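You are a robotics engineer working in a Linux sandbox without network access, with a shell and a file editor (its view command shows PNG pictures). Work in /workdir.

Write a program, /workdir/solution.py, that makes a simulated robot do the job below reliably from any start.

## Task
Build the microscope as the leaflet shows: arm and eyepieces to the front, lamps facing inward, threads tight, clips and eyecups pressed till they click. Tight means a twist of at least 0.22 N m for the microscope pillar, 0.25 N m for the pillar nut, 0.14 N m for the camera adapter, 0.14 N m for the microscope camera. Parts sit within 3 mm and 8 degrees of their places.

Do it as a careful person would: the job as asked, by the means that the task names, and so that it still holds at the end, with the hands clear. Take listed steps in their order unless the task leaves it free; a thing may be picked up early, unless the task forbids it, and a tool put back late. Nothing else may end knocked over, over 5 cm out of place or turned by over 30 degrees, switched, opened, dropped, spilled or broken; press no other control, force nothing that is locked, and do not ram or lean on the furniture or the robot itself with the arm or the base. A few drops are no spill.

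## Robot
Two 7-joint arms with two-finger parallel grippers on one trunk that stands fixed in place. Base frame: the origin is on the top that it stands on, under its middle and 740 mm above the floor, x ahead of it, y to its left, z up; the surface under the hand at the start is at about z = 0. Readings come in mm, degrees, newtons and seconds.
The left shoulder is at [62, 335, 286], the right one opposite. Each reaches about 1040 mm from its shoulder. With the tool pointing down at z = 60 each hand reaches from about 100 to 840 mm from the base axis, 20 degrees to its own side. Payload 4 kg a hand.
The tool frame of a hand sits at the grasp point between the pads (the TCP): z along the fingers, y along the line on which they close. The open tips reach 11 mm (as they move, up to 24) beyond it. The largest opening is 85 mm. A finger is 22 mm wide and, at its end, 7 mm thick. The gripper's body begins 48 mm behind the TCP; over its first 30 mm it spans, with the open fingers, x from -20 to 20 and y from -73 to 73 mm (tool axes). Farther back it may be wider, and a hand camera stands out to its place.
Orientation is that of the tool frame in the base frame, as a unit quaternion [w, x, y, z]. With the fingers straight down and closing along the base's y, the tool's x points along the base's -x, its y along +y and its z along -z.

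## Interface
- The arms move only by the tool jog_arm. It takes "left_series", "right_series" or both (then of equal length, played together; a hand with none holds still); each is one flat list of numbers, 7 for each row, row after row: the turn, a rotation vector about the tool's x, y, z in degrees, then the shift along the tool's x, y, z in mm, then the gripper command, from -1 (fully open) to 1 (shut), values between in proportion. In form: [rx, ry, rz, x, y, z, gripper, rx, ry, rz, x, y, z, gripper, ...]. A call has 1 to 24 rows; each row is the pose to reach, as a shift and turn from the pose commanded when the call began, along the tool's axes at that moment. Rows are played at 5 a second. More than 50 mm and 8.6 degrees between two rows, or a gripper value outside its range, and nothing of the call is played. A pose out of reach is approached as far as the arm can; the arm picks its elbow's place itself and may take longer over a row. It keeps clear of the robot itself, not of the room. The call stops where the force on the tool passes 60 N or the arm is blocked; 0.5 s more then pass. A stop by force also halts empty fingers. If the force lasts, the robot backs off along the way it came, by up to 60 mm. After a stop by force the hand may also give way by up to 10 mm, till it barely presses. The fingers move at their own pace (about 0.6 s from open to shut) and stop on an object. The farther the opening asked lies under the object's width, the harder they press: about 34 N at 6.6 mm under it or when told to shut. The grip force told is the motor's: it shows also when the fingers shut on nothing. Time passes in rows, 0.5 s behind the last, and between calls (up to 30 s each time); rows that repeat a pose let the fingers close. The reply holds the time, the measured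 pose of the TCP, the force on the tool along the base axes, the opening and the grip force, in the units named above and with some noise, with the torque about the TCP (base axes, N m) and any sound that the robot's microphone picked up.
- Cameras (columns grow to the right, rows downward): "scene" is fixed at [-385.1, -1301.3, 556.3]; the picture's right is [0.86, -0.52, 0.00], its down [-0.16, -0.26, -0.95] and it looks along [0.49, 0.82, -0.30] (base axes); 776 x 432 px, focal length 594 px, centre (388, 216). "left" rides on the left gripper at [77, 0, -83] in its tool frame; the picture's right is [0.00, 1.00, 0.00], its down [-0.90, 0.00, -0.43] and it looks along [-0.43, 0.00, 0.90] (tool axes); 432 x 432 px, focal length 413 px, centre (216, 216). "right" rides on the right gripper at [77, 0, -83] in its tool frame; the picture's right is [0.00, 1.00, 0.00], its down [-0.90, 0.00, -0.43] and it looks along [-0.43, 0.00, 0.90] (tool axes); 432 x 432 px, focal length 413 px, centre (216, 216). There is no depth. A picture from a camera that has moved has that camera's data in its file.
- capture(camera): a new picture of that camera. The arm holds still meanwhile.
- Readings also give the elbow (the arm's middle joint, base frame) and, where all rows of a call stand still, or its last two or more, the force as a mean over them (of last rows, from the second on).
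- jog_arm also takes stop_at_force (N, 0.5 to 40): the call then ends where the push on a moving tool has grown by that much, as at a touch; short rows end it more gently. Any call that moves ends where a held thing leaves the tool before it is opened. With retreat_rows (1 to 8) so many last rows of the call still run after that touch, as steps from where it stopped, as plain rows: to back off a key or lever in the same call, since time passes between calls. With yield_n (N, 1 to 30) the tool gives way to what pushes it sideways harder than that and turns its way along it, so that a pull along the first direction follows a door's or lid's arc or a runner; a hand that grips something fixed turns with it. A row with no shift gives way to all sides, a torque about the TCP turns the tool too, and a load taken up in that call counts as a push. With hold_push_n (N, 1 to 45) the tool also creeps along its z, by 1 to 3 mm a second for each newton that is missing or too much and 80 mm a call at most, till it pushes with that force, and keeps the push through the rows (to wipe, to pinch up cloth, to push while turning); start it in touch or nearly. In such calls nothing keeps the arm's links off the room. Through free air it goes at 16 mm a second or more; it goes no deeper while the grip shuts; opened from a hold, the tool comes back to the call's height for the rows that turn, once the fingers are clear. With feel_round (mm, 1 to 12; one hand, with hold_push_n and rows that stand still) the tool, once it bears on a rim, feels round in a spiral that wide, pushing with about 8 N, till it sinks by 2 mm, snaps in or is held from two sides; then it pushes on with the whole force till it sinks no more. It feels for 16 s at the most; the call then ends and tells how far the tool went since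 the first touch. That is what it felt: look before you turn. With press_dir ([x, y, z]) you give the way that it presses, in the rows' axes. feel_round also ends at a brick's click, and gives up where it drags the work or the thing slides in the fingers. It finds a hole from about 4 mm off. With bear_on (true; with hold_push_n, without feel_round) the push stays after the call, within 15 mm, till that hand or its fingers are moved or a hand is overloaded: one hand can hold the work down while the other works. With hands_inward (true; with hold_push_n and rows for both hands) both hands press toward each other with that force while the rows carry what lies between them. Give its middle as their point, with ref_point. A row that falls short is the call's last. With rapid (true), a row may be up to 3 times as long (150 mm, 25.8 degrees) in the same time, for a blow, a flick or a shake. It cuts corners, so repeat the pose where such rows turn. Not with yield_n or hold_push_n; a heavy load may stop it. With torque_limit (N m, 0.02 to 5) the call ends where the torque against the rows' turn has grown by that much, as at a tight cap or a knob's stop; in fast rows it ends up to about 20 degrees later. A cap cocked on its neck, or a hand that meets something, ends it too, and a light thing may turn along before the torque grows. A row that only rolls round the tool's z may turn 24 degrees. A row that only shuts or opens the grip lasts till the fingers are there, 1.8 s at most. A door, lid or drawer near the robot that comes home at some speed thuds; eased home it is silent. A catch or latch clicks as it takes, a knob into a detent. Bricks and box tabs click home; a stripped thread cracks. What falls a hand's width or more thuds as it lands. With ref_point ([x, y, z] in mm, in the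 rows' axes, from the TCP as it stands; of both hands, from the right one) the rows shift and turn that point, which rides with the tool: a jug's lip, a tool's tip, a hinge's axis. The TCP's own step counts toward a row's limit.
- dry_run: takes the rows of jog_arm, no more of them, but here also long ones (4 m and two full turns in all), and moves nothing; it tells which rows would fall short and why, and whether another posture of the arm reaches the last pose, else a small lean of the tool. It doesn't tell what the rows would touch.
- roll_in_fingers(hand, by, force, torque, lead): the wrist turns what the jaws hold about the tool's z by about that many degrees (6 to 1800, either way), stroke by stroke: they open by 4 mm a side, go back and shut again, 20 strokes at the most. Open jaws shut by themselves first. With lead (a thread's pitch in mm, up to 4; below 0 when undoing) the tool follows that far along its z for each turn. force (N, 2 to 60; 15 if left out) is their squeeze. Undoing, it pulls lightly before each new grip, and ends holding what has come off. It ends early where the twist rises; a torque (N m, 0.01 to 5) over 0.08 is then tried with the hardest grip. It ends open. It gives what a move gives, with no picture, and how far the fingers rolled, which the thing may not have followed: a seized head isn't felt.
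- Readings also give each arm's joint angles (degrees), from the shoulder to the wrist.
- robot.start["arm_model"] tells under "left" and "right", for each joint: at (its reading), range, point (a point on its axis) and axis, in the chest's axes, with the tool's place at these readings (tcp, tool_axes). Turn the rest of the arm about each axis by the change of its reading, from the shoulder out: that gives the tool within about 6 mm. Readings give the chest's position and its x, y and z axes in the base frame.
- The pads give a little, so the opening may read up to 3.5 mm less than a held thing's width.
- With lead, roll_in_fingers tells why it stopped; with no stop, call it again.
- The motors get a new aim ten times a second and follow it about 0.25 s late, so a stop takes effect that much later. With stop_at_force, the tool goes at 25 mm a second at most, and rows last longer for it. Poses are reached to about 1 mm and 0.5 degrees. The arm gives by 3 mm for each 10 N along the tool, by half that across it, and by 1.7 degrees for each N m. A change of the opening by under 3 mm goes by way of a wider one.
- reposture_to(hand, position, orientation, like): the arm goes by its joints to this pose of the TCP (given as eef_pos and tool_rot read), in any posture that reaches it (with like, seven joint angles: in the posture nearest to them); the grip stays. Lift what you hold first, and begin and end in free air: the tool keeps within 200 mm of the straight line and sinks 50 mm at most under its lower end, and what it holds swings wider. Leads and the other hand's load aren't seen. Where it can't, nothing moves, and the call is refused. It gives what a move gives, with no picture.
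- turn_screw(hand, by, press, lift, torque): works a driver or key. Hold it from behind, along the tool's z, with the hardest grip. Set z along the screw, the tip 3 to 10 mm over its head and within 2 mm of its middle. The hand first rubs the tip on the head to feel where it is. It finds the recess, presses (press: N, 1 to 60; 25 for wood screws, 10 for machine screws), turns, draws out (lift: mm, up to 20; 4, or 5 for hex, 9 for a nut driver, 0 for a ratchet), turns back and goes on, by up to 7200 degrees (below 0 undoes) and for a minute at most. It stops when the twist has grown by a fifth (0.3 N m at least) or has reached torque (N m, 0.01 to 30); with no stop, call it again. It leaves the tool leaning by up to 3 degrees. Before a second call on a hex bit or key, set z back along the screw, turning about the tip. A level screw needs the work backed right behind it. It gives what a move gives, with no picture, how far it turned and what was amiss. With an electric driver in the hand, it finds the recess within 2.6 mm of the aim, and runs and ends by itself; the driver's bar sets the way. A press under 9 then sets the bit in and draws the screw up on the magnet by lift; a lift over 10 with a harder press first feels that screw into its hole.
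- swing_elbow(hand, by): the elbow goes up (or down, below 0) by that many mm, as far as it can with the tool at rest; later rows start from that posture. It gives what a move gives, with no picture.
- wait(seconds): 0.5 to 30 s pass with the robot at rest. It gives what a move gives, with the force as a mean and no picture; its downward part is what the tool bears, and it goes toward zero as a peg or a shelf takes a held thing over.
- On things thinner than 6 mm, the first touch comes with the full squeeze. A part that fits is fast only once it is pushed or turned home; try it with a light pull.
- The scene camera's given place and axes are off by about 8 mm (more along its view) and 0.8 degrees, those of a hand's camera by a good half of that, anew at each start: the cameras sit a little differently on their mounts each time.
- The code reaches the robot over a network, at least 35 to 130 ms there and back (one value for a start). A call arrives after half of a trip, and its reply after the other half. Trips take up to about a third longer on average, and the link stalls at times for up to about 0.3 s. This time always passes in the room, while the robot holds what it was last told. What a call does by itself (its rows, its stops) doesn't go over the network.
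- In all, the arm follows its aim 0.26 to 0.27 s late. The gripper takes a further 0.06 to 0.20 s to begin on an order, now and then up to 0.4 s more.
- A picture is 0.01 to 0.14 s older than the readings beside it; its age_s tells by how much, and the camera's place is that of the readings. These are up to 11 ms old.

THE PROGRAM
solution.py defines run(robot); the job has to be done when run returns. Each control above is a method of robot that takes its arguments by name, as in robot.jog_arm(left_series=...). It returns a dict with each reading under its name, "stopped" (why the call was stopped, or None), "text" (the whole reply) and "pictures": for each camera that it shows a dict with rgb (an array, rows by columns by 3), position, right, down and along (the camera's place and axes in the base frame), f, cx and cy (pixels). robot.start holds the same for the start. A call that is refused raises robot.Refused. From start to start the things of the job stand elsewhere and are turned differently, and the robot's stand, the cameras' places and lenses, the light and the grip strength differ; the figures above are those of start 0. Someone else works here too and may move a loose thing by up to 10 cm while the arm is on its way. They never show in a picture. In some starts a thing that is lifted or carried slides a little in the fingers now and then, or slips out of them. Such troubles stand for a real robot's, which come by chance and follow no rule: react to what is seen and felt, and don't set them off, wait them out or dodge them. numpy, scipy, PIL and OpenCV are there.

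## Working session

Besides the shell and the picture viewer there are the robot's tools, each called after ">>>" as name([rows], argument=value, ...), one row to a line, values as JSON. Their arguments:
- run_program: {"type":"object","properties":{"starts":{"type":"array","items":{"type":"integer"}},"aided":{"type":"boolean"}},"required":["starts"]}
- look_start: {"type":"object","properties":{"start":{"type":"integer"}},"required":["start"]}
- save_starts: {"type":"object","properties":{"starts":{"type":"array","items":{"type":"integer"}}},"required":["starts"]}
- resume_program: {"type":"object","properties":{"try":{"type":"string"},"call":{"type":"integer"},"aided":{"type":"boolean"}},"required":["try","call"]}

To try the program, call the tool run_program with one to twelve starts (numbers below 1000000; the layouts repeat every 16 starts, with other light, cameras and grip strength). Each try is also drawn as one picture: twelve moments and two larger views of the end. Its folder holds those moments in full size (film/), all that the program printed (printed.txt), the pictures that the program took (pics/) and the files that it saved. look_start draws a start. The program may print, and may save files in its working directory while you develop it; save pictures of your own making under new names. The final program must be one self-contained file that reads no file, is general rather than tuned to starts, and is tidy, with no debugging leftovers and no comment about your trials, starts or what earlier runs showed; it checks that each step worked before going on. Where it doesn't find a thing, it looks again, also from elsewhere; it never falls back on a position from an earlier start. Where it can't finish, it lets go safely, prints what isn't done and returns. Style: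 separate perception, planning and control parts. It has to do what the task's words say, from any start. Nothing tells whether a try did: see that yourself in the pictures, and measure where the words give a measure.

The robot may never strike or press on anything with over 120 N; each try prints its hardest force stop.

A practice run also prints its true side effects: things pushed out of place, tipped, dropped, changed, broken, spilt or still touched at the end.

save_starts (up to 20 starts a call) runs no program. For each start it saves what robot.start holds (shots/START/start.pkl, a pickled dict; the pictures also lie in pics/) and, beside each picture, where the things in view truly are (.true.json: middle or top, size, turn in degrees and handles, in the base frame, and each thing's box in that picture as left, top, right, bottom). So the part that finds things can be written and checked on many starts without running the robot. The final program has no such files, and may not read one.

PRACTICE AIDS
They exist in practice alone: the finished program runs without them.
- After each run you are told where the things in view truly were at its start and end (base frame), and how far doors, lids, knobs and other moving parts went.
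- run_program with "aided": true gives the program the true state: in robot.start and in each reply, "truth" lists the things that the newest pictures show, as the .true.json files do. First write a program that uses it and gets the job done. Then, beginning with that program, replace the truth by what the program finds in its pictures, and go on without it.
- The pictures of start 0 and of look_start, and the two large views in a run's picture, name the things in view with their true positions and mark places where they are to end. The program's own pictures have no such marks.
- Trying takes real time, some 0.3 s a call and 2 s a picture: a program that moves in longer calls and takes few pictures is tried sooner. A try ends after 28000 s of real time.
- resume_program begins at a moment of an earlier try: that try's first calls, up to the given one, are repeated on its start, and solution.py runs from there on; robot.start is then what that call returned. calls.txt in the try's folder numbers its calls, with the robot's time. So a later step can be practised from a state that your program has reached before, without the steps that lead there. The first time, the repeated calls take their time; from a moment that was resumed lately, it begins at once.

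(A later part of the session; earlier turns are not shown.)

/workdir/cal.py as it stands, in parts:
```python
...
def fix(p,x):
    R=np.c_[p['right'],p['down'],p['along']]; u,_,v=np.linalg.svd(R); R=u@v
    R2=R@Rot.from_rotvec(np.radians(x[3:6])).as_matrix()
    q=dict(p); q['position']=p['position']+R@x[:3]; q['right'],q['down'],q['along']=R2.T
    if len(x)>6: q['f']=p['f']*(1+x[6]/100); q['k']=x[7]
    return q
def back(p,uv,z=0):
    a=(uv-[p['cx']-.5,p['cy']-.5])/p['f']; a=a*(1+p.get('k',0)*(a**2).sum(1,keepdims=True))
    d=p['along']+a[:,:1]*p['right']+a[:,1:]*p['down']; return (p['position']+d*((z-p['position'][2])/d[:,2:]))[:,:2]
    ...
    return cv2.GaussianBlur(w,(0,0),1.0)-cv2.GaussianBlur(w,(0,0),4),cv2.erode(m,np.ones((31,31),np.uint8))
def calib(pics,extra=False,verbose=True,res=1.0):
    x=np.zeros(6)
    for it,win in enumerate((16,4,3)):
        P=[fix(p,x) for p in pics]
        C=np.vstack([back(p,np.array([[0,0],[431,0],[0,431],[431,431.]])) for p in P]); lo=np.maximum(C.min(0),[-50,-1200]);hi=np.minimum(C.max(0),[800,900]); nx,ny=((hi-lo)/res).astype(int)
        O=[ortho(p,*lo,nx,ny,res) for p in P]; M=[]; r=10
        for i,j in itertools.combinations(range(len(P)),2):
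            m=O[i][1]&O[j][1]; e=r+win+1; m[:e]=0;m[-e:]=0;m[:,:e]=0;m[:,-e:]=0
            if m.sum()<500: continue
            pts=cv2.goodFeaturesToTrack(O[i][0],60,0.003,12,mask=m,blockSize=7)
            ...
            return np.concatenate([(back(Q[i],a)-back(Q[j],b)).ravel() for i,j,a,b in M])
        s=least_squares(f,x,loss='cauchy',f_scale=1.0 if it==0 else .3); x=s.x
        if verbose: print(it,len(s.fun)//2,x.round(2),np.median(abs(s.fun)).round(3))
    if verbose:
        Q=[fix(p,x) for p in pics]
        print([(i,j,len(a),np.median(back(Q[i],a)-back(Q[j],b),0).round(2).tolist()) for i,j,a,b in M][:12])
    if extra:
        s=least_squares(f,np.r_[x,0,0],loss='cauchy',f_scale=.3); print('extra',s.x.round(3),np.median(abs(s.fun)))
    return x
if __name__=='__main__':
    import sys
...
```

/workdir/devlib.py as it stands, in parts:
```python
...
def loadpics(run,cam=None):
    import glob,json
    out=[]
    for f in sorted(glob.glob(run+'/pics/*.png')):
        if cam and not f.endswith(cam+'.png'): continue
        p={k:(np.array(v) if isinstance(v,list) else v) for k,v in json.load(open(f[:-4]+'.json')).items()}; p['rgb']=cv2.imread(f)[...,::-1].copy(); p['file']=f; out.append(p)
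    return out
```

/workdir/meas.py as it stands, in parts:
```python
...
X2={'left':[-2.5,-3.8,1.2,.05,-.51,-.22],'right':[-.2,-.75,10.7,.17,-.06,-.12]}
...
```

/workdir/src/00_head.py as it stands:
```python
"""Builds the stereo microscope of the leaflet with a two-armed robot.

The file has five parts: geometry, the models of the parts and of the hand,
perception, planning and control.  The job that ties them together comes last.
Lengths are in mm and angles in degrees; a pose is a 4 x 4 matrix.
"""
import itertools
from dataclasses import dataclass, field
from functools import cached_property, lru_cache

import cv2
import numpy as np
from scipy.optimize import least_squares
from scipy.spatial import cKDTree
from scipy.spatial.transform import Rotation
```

View /workdir/tmp/a.png

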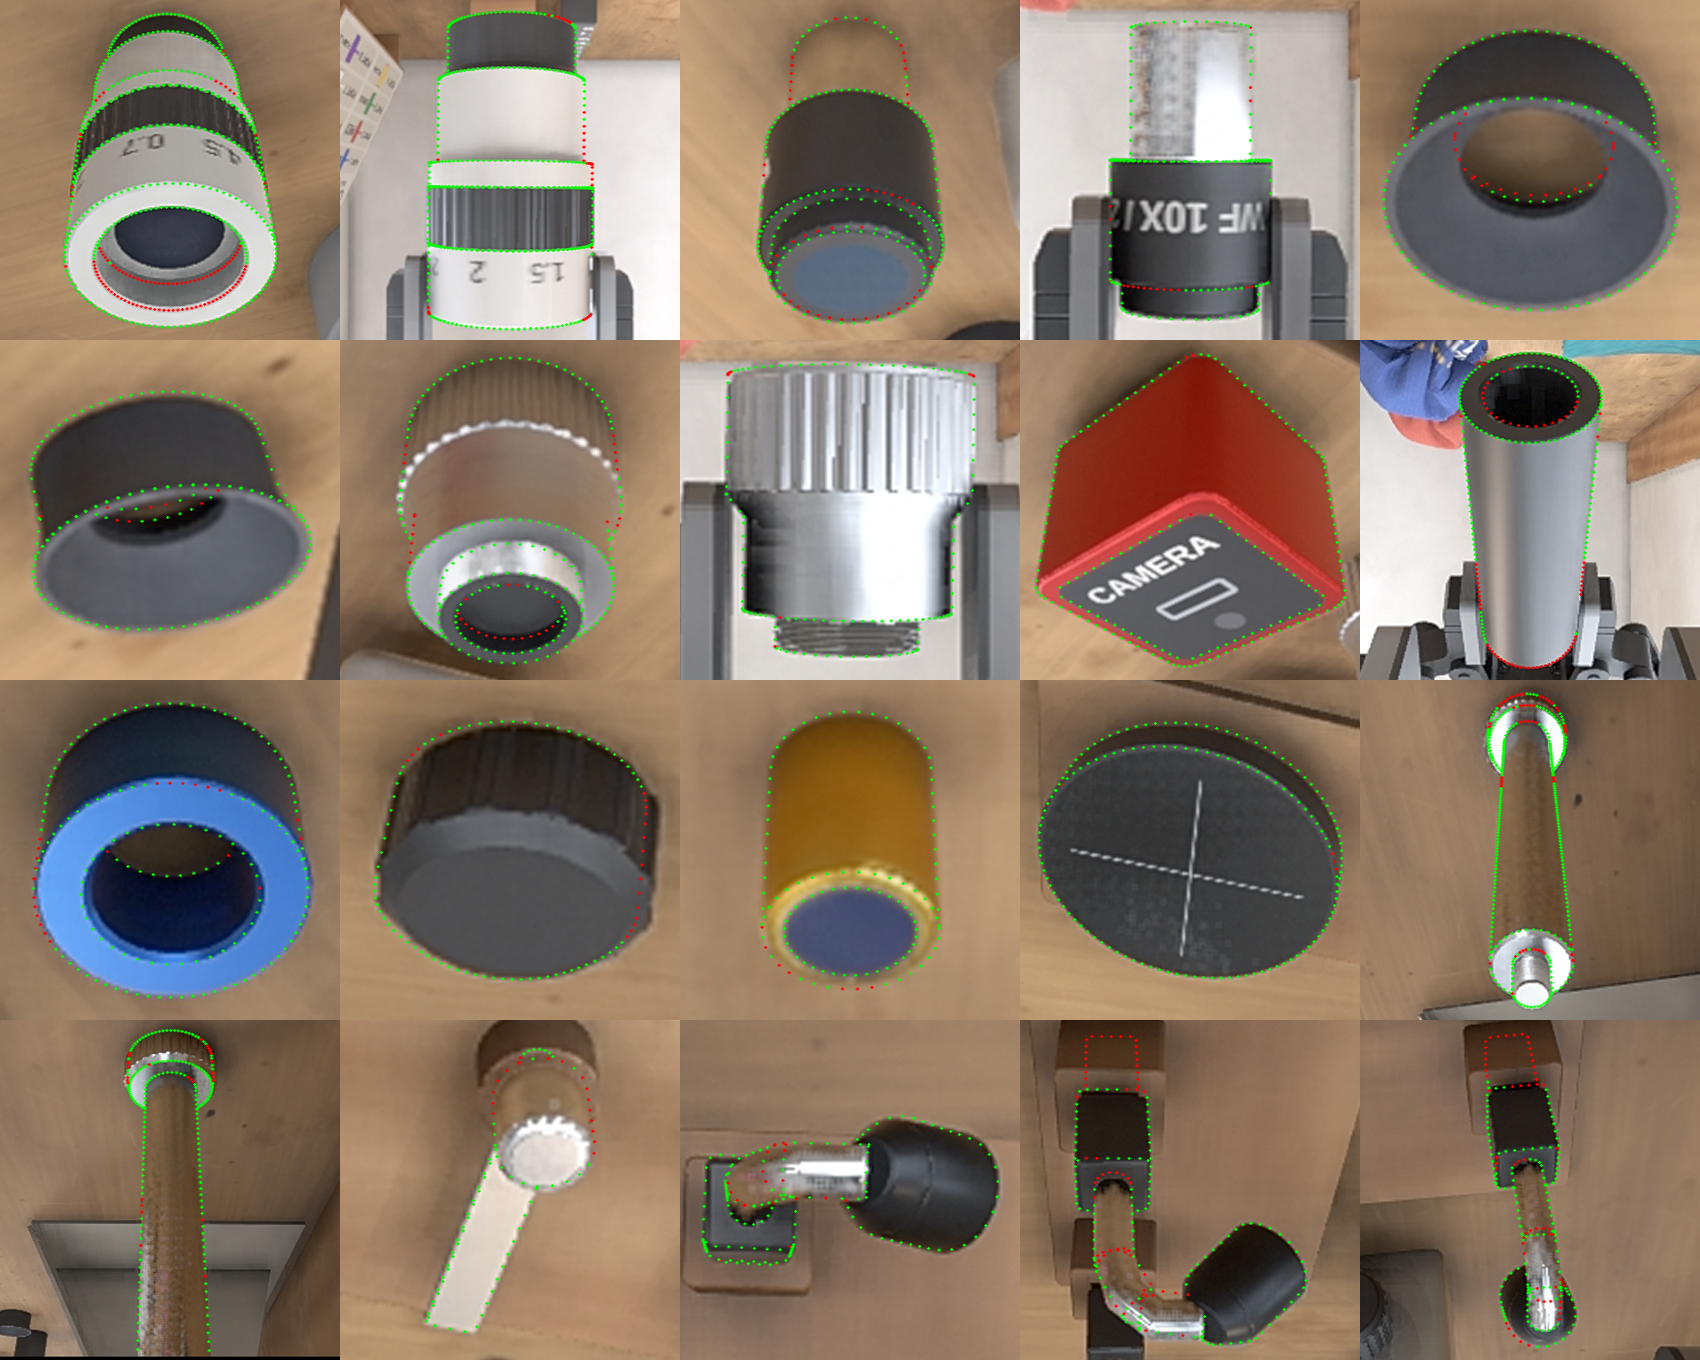

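```bash
cd /workdir; sed -i 's/^def calib(pics,extra=False,verbose=True,res=1.0):/def calib(pics,extra=False,verbose=True,res=1.0,x0=None):/; s/^    x=np.zeros(6)$/    x=np.zeros(6) if x0 is None else np.array(x0)/' cal.py; python3 - <<'E'
import re
s=open('/workdir/cal.py').read()
s=s.replace("    return x\n","""    def g(x):
        Q=[fix(p,x[:6]) for p in pics]
        return np.concatenate([(back(Q[i],a,x[6])-back(Q[j],b,x[6])).ravel() for i,j,a,b in M])
    s=least_squares(g,np.r_[x,0],loss='cauchy',f_scale=.3); print('plane free',s.x.round(2),np.median(abs(s.fun)))
    n=len(pics)
    def g(y):
        Q=[fix(p,y[:6]) for p in pics]; o=y[6:].reshape(-1,2)
        return np.r_[np.concatenate([(back(Q[i],a)+o[i]-back(Q[j],b)-o[j]).ravel() for i,j,a,b in M]),o.ravel()*.3]
    s=least_squares(g,np.r_[x,np.zeros(2*n)],loss='cauchy',f_scale=.3); print('offsets free',s.x[:6].round(2),np.median(abs(s.fun)),s.x[6:].reshape(-1,2).round(1).tolist())
    return x
""")
open('/workdir/cal.py','w').write(s)
E
python3 -c "
from meas import *
np.set_printoptions(suppress=True)
for h in ('left','right'):
    P=loadpics('runs/007_start2',h)+[p for p in loadpics('runs/008_start2',h)[1:] if p['along'][2]<-.65][:10]; calib(P,True,False,x0=X2[h],res=.8)
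"
```

```text
extra [-2.821 -4.266  0.914  0.024 -0.468 -0.137  0.171  0.003] 0.30499027488809816
plane free [-2.83 -3.95  0.61  0.05 -0.46 -0.12  0.75] 0.22280200129725358
offsets free [-3.25 -4.2   1.48  0.03 -0.44 -0.15] 0.10649781610142907 [[-0.4, 0.6], [-0.0, 0.1], [0.0, 0.2], [-0.8, 0.5], [0.1, -0.3], [-0.0, -0.2], [-0.5, 0.3], [0.2, 0.3], [-0.0, 0.2], [0.2, 0.1], [0.4, -0.6], [0.3, -0.5], [-0.1, -0.3], [-0.1, -0.2], [-0.3, 0.1], [0.3, 0.2], [-0.0, -0.8], [0.8, -0.0]]
extra [-0.594 -1.15  12.135  0.143 -0.009 -0.12  -0.064  0.001] 0.2112355309671443
plane free [-0.6  -0.86 11.43  0.18 -0.01 -0.08  0.36] 0.18904890716459022
offsets free [-0.77 -1.06 11.56  0.19 -0.01 -0.15] 0.07609221080002715 [[0.3, 0.6], [-0.2, 0.1], [-0.3, -0.1], [-0.3, 0.3], [0.1, -0.4], [0.6, -0.4], [-0.0, 0.3], [-0.3, 0.1], [0.0, -0.0], [0.1, 0.0], [0.1, 0.1], [0.1, -0.1], [-0.1, -0.4]]
```

```bash
cd /workdir; ls; ls src; wc -l src/* devlib.py cal.py pm.py dims.py d2.py
```

```text
cal.py
d2.py
devlib.py
dims.py
e1.py
e2.py
lst.py
meas.py
mk.sh
mont.py
pics
pm.py
runs
shots
solution.py
src
start0
tmp
00_head.py
10_geometry.py
30_vision.py
   16 src/00_head.py
  183 src/10_geometry.py
  219 src/30_vision.py
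  125 devlib.py
   69 cal.py
   46 pm.py
   70 dims.py
   19 d2.py
  747 total
```

```bash
cd /workdir; cat src/00_head.py src/10_geometry.py src/30_vision.py
```

```text
"""Builds the stereo microscope of the leaflet with a two-armed robot.

The file has five parts: geometry, the models of the parts and of the hand,
perception, planning and control.  The job that ties them together comes last.
Lengths are in mm and angles in degrees; a pose is a 4 x 4 matrix.
"""
import itertools
from dataclasses import dataclass, field
from functools import cached_property, lru_cache

import cv2
import numpy as np
from scipy.optimize import least_squares
from scipy.spatial import cKDTree
from scipy.spatial.transform import Rotation


# ======================================================================
# Geometry
# ======================================================================

UP = np.array([0.0, 0.0, 1.0])


def shift(x=0.0, y=0.0, z=0.0):
    pose = np.eye(4)
    pose[:3, 3] = x, y, z
    return pose


def turn(axis, degrees):
    """The pose turned about the axis 'x', 'y' or 'z'."""
    i = 'xyz'.index(axis)
    j, k = (i + 1) % 3, (i + 2) % 3
    c, s = np.cos(np.radians(degrees)), np.sin(np.radians(degrees))
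    pose = np.eye(4)
    pose[j, j], pose[j, k], pose[k, j], pose[k, k] = c, -s, s, c
    return pose


def make_pose(rotation, position):
    pose = np.eye(4)
    pose[:3, :3], pose[:3, 3] = rotation, position
    return pose


def inverse(pose):
    return make_pose(pose[:3, :3].T, -pose[:3, :3].T @ pose[:3, 3])


def apply(pose, points):
    return np.asarray(points, float) @ pose[:3, :3].T + pose[:3, 3]


def from_twist(twist):
    """The pose for a shift (3 numbers) and a rotation vector (3 more)."""
    return make_pose(Rotation.from_rotvec(twist[3:6], degrees=True).as_matrix(), twist[:3])


def to_twist(pose):
    return np.r_[pose[:3, 3], Rotation.from_matrix(pose[:3, :3]).as_rotvec(degrees=True)]


def gap(a, b):
    """The distance and the angle between two poses."""
    twist = to_twist(inverse(a) @ b)
    return np.linalg.norm(twist[:3]), np.linalg.norm(twist[3:])


def between(a, b, share):
    return a @ from_twist(to_twist(inverse(a) @ b) * share)


def unit(vector):
    return vector / np.maximum(np.linalg.norm(vector, axis=-1, keepdims=True), 1e-9)


def heading(vector):
    return np.degrees(np.arctan2(vector[1], vector[0]))


def angle_between(a, b):
    return np.degrees(np.arccos(np.clip(unit(a) @ unit(b), -1, 1)))


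def wrap(degrees):
    return (degrees + 180) % 360 - 180


def lathe(profile, pose=np.eye(4), sides=36):
    """A round solid.  The profile lists (radius, z) points, from below over the
    outside to the top; a third entry gives the material from that point on."""
    angles = np.linspace(0, 2 * np.pi, sides, endpoint=False)
    rings = [np.c_[r * np.cos(angles), r * np.sin(angles), np.full(sides, z)] for r, z, *_ in profile]
    return apply(pose, rings), materials_along(profile)


def slab(length, width, corner, profile, pose=np.eye(4)):
    """A solid with the outline of a rounded rectangle.  The profile lists
    (inset, z) points as for lathe; an inset of None stands for the middle."""
    steps = 5 if corner > 2 else 1
    angles = np.radians([90 * (side + k / steps) for side in range(4) for k in range(steps + 1)])
    signs = np.repeat([[1, 1], [-1, 1], [-1, -1], [1, -1]], steps + 1, axis=0)
    rings = []
    for inset, z, *_ in profile:
        ring = np.zeros((len(angles), 2))
        if inset is not None:
            radius = max(corner - inset, 0.2)
            ring = signs * ([length / 2 - inset - radius, width / 2 - inset - radius])
            ring = ring + radius * np.c_[np.cos(angles), np.sin(angles)]
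        rings.append(np.c_[ring, np.full(len(ring), z)])
    return apply(pose, rings), materials_along(profile)


def block(xs, ys, zs, material, corner=0.2, bevel=0.0):
    """A box between the given bounds."""
    profile = [(None, zs[0], material), (0, zs[0]), (0, zs[1]), (None, zs[1])]
    if bevel:
        profile[1:3] = [(bevel, zs[0]), (0, zs[0] + bevel), (0, zs[1] - bevel), (bevel, zs[1])]
    return slab(xs[1] - xs[0], ys[1] - ys[0], corner, profile, shift(np.mean(xs), np.mean(ys)))


def rod(start, end, radius, material):
    """A cylinder between two points."""
    start, end = np.array(start, float), np.array(end, float)
    length = np.linalg.norm(end - start)
    rotation = Rotation.align_vectors([end - start], [UP])[0].as_matrix()
    profile = [(0, 0, material), (radius, 0), (radius, length), (0, length)]
    return lathe(profile, make_pose(rotation, start), 16)


def materials_along(profile):
    materials = []
    for point in profile[:-1]:
        materials.append(point[2] if len(point) > 2 else materials[-1])
    return materials


class Mesh:
    """The flat faces of some solids, with points along their edges."""

    def __init__(self, solids):
        quads, materials, ends, sides = [], [], [], []
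        count = 0
        for rings, ring_materials in solids:
            bands, n = len(rings) - 1, rings.shape[1]
            following = np.roll(rings, -1, axis=1)
            quads.append(np.stack([rings[:-1], following[:-1], following[1:], rings[1:]], 2).reshape(-1, 4, 3))
            materials.append(np.repeat(ring_materials, n))
            face = count + np.arange(bands * n).reshape(bands, n)
            closed = np.allclose(rings[0], rings[-1])
            below, above = (np.roll(face, 1, 0), face) if closed else (face[:-1], face[1:])
            rim = slice(0, -1) if closed else slice(1, -1)
            ends += [np.stack([rings[rim], following[rim]], 2).reshape(-1, 2, 3),
                     np.stack([rings[:-1], rings[1:]], 2).reshape(-1, 2, 3)]
            sides += [np.c_[below.ravel(), above.ravel()], np.c_[np.roll(face, 1, 1).ravel(), face.ravel()]]
            count += bands * n
        self.quads, self.materials = np.vstack(quads), np.concatenate(materials)
        cross = np.cross(self.quads[:, 2] - self.quads[:, 0], self.quads[:, 3] - self.quads[:, 1])
        self.normals, self.areas = unit(cross), np.linalg.norm(cross, axis=1) / 2
        self.centres = self.quads.mean(1)
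        self.edge_ends, self.edge_faces = np.vstack(ends), np.vstack(sides)
        corners = self.quads.reshape(-1, 3)
        self.low, self.high = corners.min(0), corners.max(0)
        self.middle = (self.low + self.high) / 2
        self.radius = np.linalg.norm(corners - self.middle, axis=1).max()

    @cached_property
    def edge_samples(self):
        """Points on the edges that can show: point, direction, length, both faces, whether it is a crease."""
        first, second = self.edge_faces.T
        bend = (self.normals[first] * self.normals[second]).sum(1)
        painted = self.materials[first] != self.materials[second]
        along = self.edge_ends[:, 1] - self.edge_ends[:, 0]
        length = np.linalg.norm(along, axis=1)
        counts = np.where(((bend < 0.9999) | painted) & (length > 0.5), np.ceil(length / 2.5), 0).astype(int)
        edge = np.repeat(np.arange(len(counts)), counts)
        share = (np.arange(len(edge)) - (np.cumsum(counts) - counts)[edge] + 0.5) / counts[edge]
        points = self.edge_ends[edge, 0] + along[edge] * share[:, None]
        crease = (bend < 0.5) | painted
        return points, unit(along[edge]), length[edge] / counts[edge], self.edge_faces[edge], crease[edge]

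    def scatter(self, count, weights=1.0):
        """Points spread evenly over the faces, and the face of each."""
        total = np.cumsum(self.areas * weights)
        index = np.arange(count)
        face = np.searchsorted(total, (index + 0.5) / count * total[-1])
        u, v = (index * 0.7548777 % 1)[:, None], (index * 0.5698403 % 1)[:, None]
        a, b, c, d = self.quads[face].transpose(1, 0, 2)
        near, far = np.linalg.norm(b - a, axis=1)[:, None], np.linalg.norm(c - d, axis=1)[:, None]
        v = v * (near + far) / (near + np.sqrt(near ** 2 + v * (far ** 2 - near ** 2)) + 1e-9)
        return (a + (b - a) * u) * (1 - v) + (d + (c - d) * u) * v, face

    @cached_property
    def cloud(self):
        """Points some 4 mm apart that stand for the solid in collision tests."""
        points = np.vstack([self.scatter(int(self.areas.sum() / 8))[0], self.edge_samples[0]])
        return points[np.unique(np.floor(points / 4).astype(int), axis=0, return_index=True)[1]]


# ======================================================================
# Perception
# ======================================================================

@dataclass
class Body:
    """A mesh at a pose."""
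    mesh: Mesh
    pose: np.ndarray


class View:
    """A picture, the pose of its camera (x right, y down, z along) and the robot's own parts in sight."""

    def __init__(self, picture, mount_error=np.eye(4), own_parts=()):
        axes = np.c_[picture['right'], picture['down'], picture['along']]
        self.told = make_pose(Rotation.from_matrix(axes).as_matrix(), picture['position'])
        self.pose = self.told @ mount_error
        self.rgb = picture['rgb']
        self.focal = picture['f']
        self.centre = np.array([picture['cx'], picture['cy']]) - 0.5
        self.size = np.array(self.rgb.shape[1::-1])
        self.own_parts = list(own_parts)

    @property
    def eye(self):
        return self.pose[:3, 3]

    def project(self, points):
        """The pixels of some points, and their depths."""
        local = (points - self.eye) @ self.pose[:3, :3]
        depth = local[..., 2]
        return self.centre + self.focal * local[..., :2] / np.maximum(depth, 1)[..., None], depth

    def rays(self, pixels):
        flat = (np.asarray(pixels) - self.centre) / self.focal
        return flat @ self.pose[:3, :2].T + self.pose[:3, 2]

    def on_plane(self, pixels, z=0.0):
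        rays = self.rays(pixels)
        return self.eye + rays * (z - self.eye[2]) / np.minimum(rays[..., 2:], -0.05)

    def inside(self, pixels, margin=2):
        return ((pixels > margin) & (pixels < self.size - 1 - margin)).all(-1)

    def hidden(self, points, bodies, slack=1.0):
        """Which points lie behind one of the bodies."""
        pixels, depths = self.project(points)
        result = np.zeros(len(points), bool)
        if not len(points):
            return result
        for body in bodies:
            eye = apply(inverse(body.pose), self.eye)
            mesh = body.mesh
            facing = ((eye - mesh.centres) * mesh.normals).sum(1) > 0
            corners, corner_depths = self.project(apply(body.pose, mesh.quads[facing]))
            low, high = corners.min(1), corners.max(1)
            near = np.flatnonzero((corner_depths.min(1) > 5) & (low < pixels.max(0)).all(1)
                                  & (high > pixels.min(0)).all(1))
            u, v = pixels[:, :1], pixels[:, 1:]
            point, face = np.nonzero((u > low[near, 0]) & (u < high[near, 0]) & (v > low[near, 1]) & (v < high[near, 1]))
            face = near[face]
            side = np.roll(corners[face], -1, 1) - corners[face]
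            offset = pixels[point, None] - corners[face]
            within = (side[..., 0] * offset[..., 1] - side[..., 1] * offset[..., 0] <= 1e-9).all(1)
            local = apply(inverse(body.pose), points[point])
            normals = mesh.normals[facing][face]
            behind = ((mesh.centres[facing][face] - local) * normals).sum(1)
            slant = (unit(eye - local) * normals).sum(1)
            result[point[within & (behind > slack * slant + 0.02)]] = True
        return result

    @cached_property
    def smooth(self):
        return cv2.GaussianBlur(self.rgb.astype(np.float32), (0, 0), 0.6)


def sample(image, pixels):
    pixels = pixels.astype(np.float32)
    return cv2.remap(image, pixels[..., 0], pixels[..., 1], cv2.INTER_LINEAR, borderMode=cv2.BORDER_REPLICATE)


class Outline:
    """The edges that a body shows in a view, and the edges of the picture across each of them."""

    STEP = 0.5

    def __init__(self, body, view, others=(), reach=6.0, most=500):
        mesh = body.mesh
        points, directions, lengths, faces, crease = mesh.edge_samples
        eye = apply(inverse(body.pose), view.eye)
        facing = (((eye - mesh.centres) * mesh.normals).sum(1) > 0)[faces]
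        rim = facing[:, 0] != facing[:, 1]
        index = np.flatnonzero(rim | (crease & facing.all(1)))
        pixels, depths = view.project(apply(body.pose, points[index]))
        self.total = lengths[index].sum()
        index = index[view.inside(pixels, 4) & (depths > 20)]
        index = index[np.unique(np.linspace(0, len(index) - 1, min(len(index), 2 * most)).astype(int))]
        index = index[~view.hidden(apply(body.pose, points[index]), [body])]
        self.unblocked = ~view.hidden(apply(body.pose, points[index]), list(others) + view.own_parts, 0.3)
        self.index = index = index[self.unblocked]
        self.view = view
        self.points = apply(body.pose, points[index])
        self.pixels, self.depths = view.project(self.points)
        tangent = view.project(apply(body.pose, points[index] + 0.1 * directions[index]))[0] - self.pixels
        size = np.linalg.norm(tangent, axis=1) * 10 * lengths[index]
        tangent = unit(tangent)
        inner = np.where(facing[index, 0], faces[index, 0], faces[index, 1])
        outer = faces[index].sum(1) - inner
        inward = mesh.centres[inner] - points[index]
        inward = inward - directions[index] * (inward * directions[index]).sum(1, keepdims=True)
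        inward = view.project(apply(body.pose, points[index] + 0.1 * unit(inward)))[0] - self.pixels
        normals = tangent[:, ::-1] * [1, -1]
        self.normals = normals * np.where((normals * inward).sum(1) > 0, -1, 1)[:, None]
        self.rim = rim[index]
        self.inner, self.outer = mesh.materials[inner], np.where(self.rim, WOOD, mesh.materials[outer])
        plain = ~self.rim & (self.inner == self.outer)
        self.weights = np.minimum(size, 5) * np.where(plain, 0.35, 1.0)
        self.offsets = np.arange(-np.ceil(reach), np.ceil(reach) + 0.01, self.STEP)
        if len(index):
            self.find_edges(tangent)

    def find_edges(self, tangent):
        """Notes the strength and the exact place of each edge on the lines across the outline."""
        span = np.r_[self.offsets[0] - 2 * self.STEP, self.offsets[0] - self.STEP, self.offsets,
                     self.offsets[-1] + self.STEP, self.offsets[-1] + 2 * self.STEP]
        line = self.pixels[:, None] + span[:, None] * self.normals[:, None]
        colours = sum(sample(self.view.smooth, line + k * tangent[:, None]) for k in (-1.2, 0, 1.2)) / 3
        slope = (colours[:, 2:] - colours[:, :-2]) / (2 * self.STEP)
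        steep = np.linalg.norm(slope, axis=2)
        left, middle, right = steep[:, :-2], steep[:, 1:-1], steep[:, 2:]
        peak = (middle >= left) & (middle > right)
        self.places = self.offsets + self.STEP * peak * (left - right) / np.minimum(2 * (left + right - 2 * middle), -1e-6)
        expected = unit(TINTS[self.outer] - TINTS[self.inner])
        expected[(self.inner == CHROME) | (self.outer == CHROME)] = 0
        agreement = (slope[:, 1:-1] * expected[:, None]).sum(2) / (middle + 1e-6)
        self.strengths = peak * middle ** 2 / (middle ** 2 + 100) * np.where(agreement < -0.2, 0.2, 1.0)
        self.strengths *= (0.6 + 0.4 * middle / (middle.max(1, keepdims=True) + 1e-6))

    def jacobian(self, pivot):
        """How far each point moves across its edge for a twist about the pivot."""
        axes = self.view.pose[:3, :3]
        flat = (self.pixels - self.view.centre) / self.view.focal
        pull = np.c_[self.normals, -(self.normals * flat).sum(1)] @ axes.T * (self.view.focal / self.depths)[:, None]
        return np.c_[pull @ pivot[:3, :3], np.radians(np.cross(self.points - pivot[:3, 3], pull)) @ pivot[:3, :3]]

    def nearest(self, expected, width):
        """The edge that best fits each expected offset, and how well."""
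        fitness = self.strengths * np.exp(-0.5 * ((self.places - expected[:, None]) / width) ** 2)
        best = fitness.argmax(1)
        rows = np.arange(len(best))
        return self.places[rows, best], fitness[rows, best]

    def landscape(self, width):
        """How well an edge fits at each offset."""
        result = self.strengths.copy()
        for k in range(1, min(int(2.5 * width / self.STEP) + 1, result.shape[1])):
            fade = np.exp(-0.5 * (k * self.STEP / width) ** 2)
            result[:, k:] = np.maximum(result[:, k:], self.strengths[:, :-k] * fade)
            result[:, :-k] = np.maximum(result[:, :-k], self.strengths[:, k:] * fade)
        return result


@dataclass
class Fit:
    pose: np.ndarray
    support: float      # the share of the outline that lies on edges of the pictures
    length: float       # the length of that outline in pixels


def fit_pose(body, views, spread, others=(), pivot=None, search=True):
    """Moves a body till its outline lies on the edges in the views.  The spread
    tells how far it may be off along and about the axes of the pivot."""
    pivot = shift(*apply(body.pose, body.mesh.middle * [1, 1, 0])) if pivot is None else pivot
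    spread = np.maximum(np.array(spread, float), 1e-3)
    twist = np.zeros(6)
    pose, support, length = body.pose, 0.0, 0.0
    for stage in range(0 if search else 1, 3):
        reach = 4.0
        if stage == 0:
            arm = np.linalg.norm(apply(pose, body.mesh.middle) - pivot[:3, 3]) + body.mesh.radius
            scale = max(view.focal / np.linalg.norm(view.eye - apply(pose, body.mesh.middle)) for view in views)
            reach = np.clip(2.2 * scale * np.hypot(spread[:3].max(), np.radians(spread[3:].max()) * arm), 4, 45)
        outlines = [Outline(Body(body.mesh, pose), view, others, reach) for view in views]
        outlines = [outline for outline in outlines if len(outline.index)]
        if sum(len(outline.index) for outline in outlines) < 12:
            return Fit(body.pose, 0.0, 0.0)
        jacobian = np.vstack([outline.jacobian(pivot) for outline in outlines])
        weights = np.concatenate([outline.weights for outline in outlines])
        step = search_twist(outlines, jacobian, weights, spread, reach) if stage == 0 else np.zeros(6)
        cuts = np.cumsum([len(outline.index) for outline in outlines])[:-1]
        for width in ((2.0, 1.5, 1.2), (1.5, 1.2, 1.0, 1.0), (1.0, 1.0, 1.0))[stage]:
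            found = [outline.nearest(expected, width) for outline, expected in zip(outlines, np.split(jacobian @ step, cuts))]
            places, fitness = np.concatenate(found, axis=1)
            weighted = jacobian * (weights * fitness / 12)[:, None]
            step = np.linalg.solve(weighted.T @ jacobian + np.diag(spread ** -2), weighted.T @ places - twist / spread ** 2)
        twist = twist + step
        pose = pivot @ from_twist(twist) @ inverse(pivot) @ body.pose
        length = weights.sum()
        support = (weights * fitness).sum() / length
    return Fit(pose, support, length)


def search_twist(outlines, jacobian, weights, spread, reach):
    """Tries many twists, first widely and then round the best ones."""
    random = np.random.default_rng(0)
    keep = np.unique(np.linspace(0, len(weights) - 1, 300).astype(int))
    best = np.zeros((1, 6))
    for share, width, count in ((1.1, max(reach / 10, 1.2), 2500), (0.25, max(reach / 20, 1.0), 60), (0.08, 1.0, 40)):
        landscape = np.vstack([outline.landscape(width) for outline in outlines])[keep]
        landscape = np.pad(landscape, ((0, 0), (1, 1)))
        tried = np.vstack([best, (best[:, None] + random.normal(size=(len(best), count, 6)) * spread * share).reshape(-1, 6)])
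        cells = np.rint(tried @ jacobian[keep].T / Outline.STEP).astype(int) + landscape.shape[1] // 2
        scores = landscape[np.arange(len(keep)), np.clip(cells, 0, landscape.shape[1] - 1)] @ weights[keep]
        scores = scores / weights[keep].sum() - 0.005 * ((tried / spread) ** 2).sum(1)
        best = tried[np.argsort(-scores)[:20]]
    return best[0]
```

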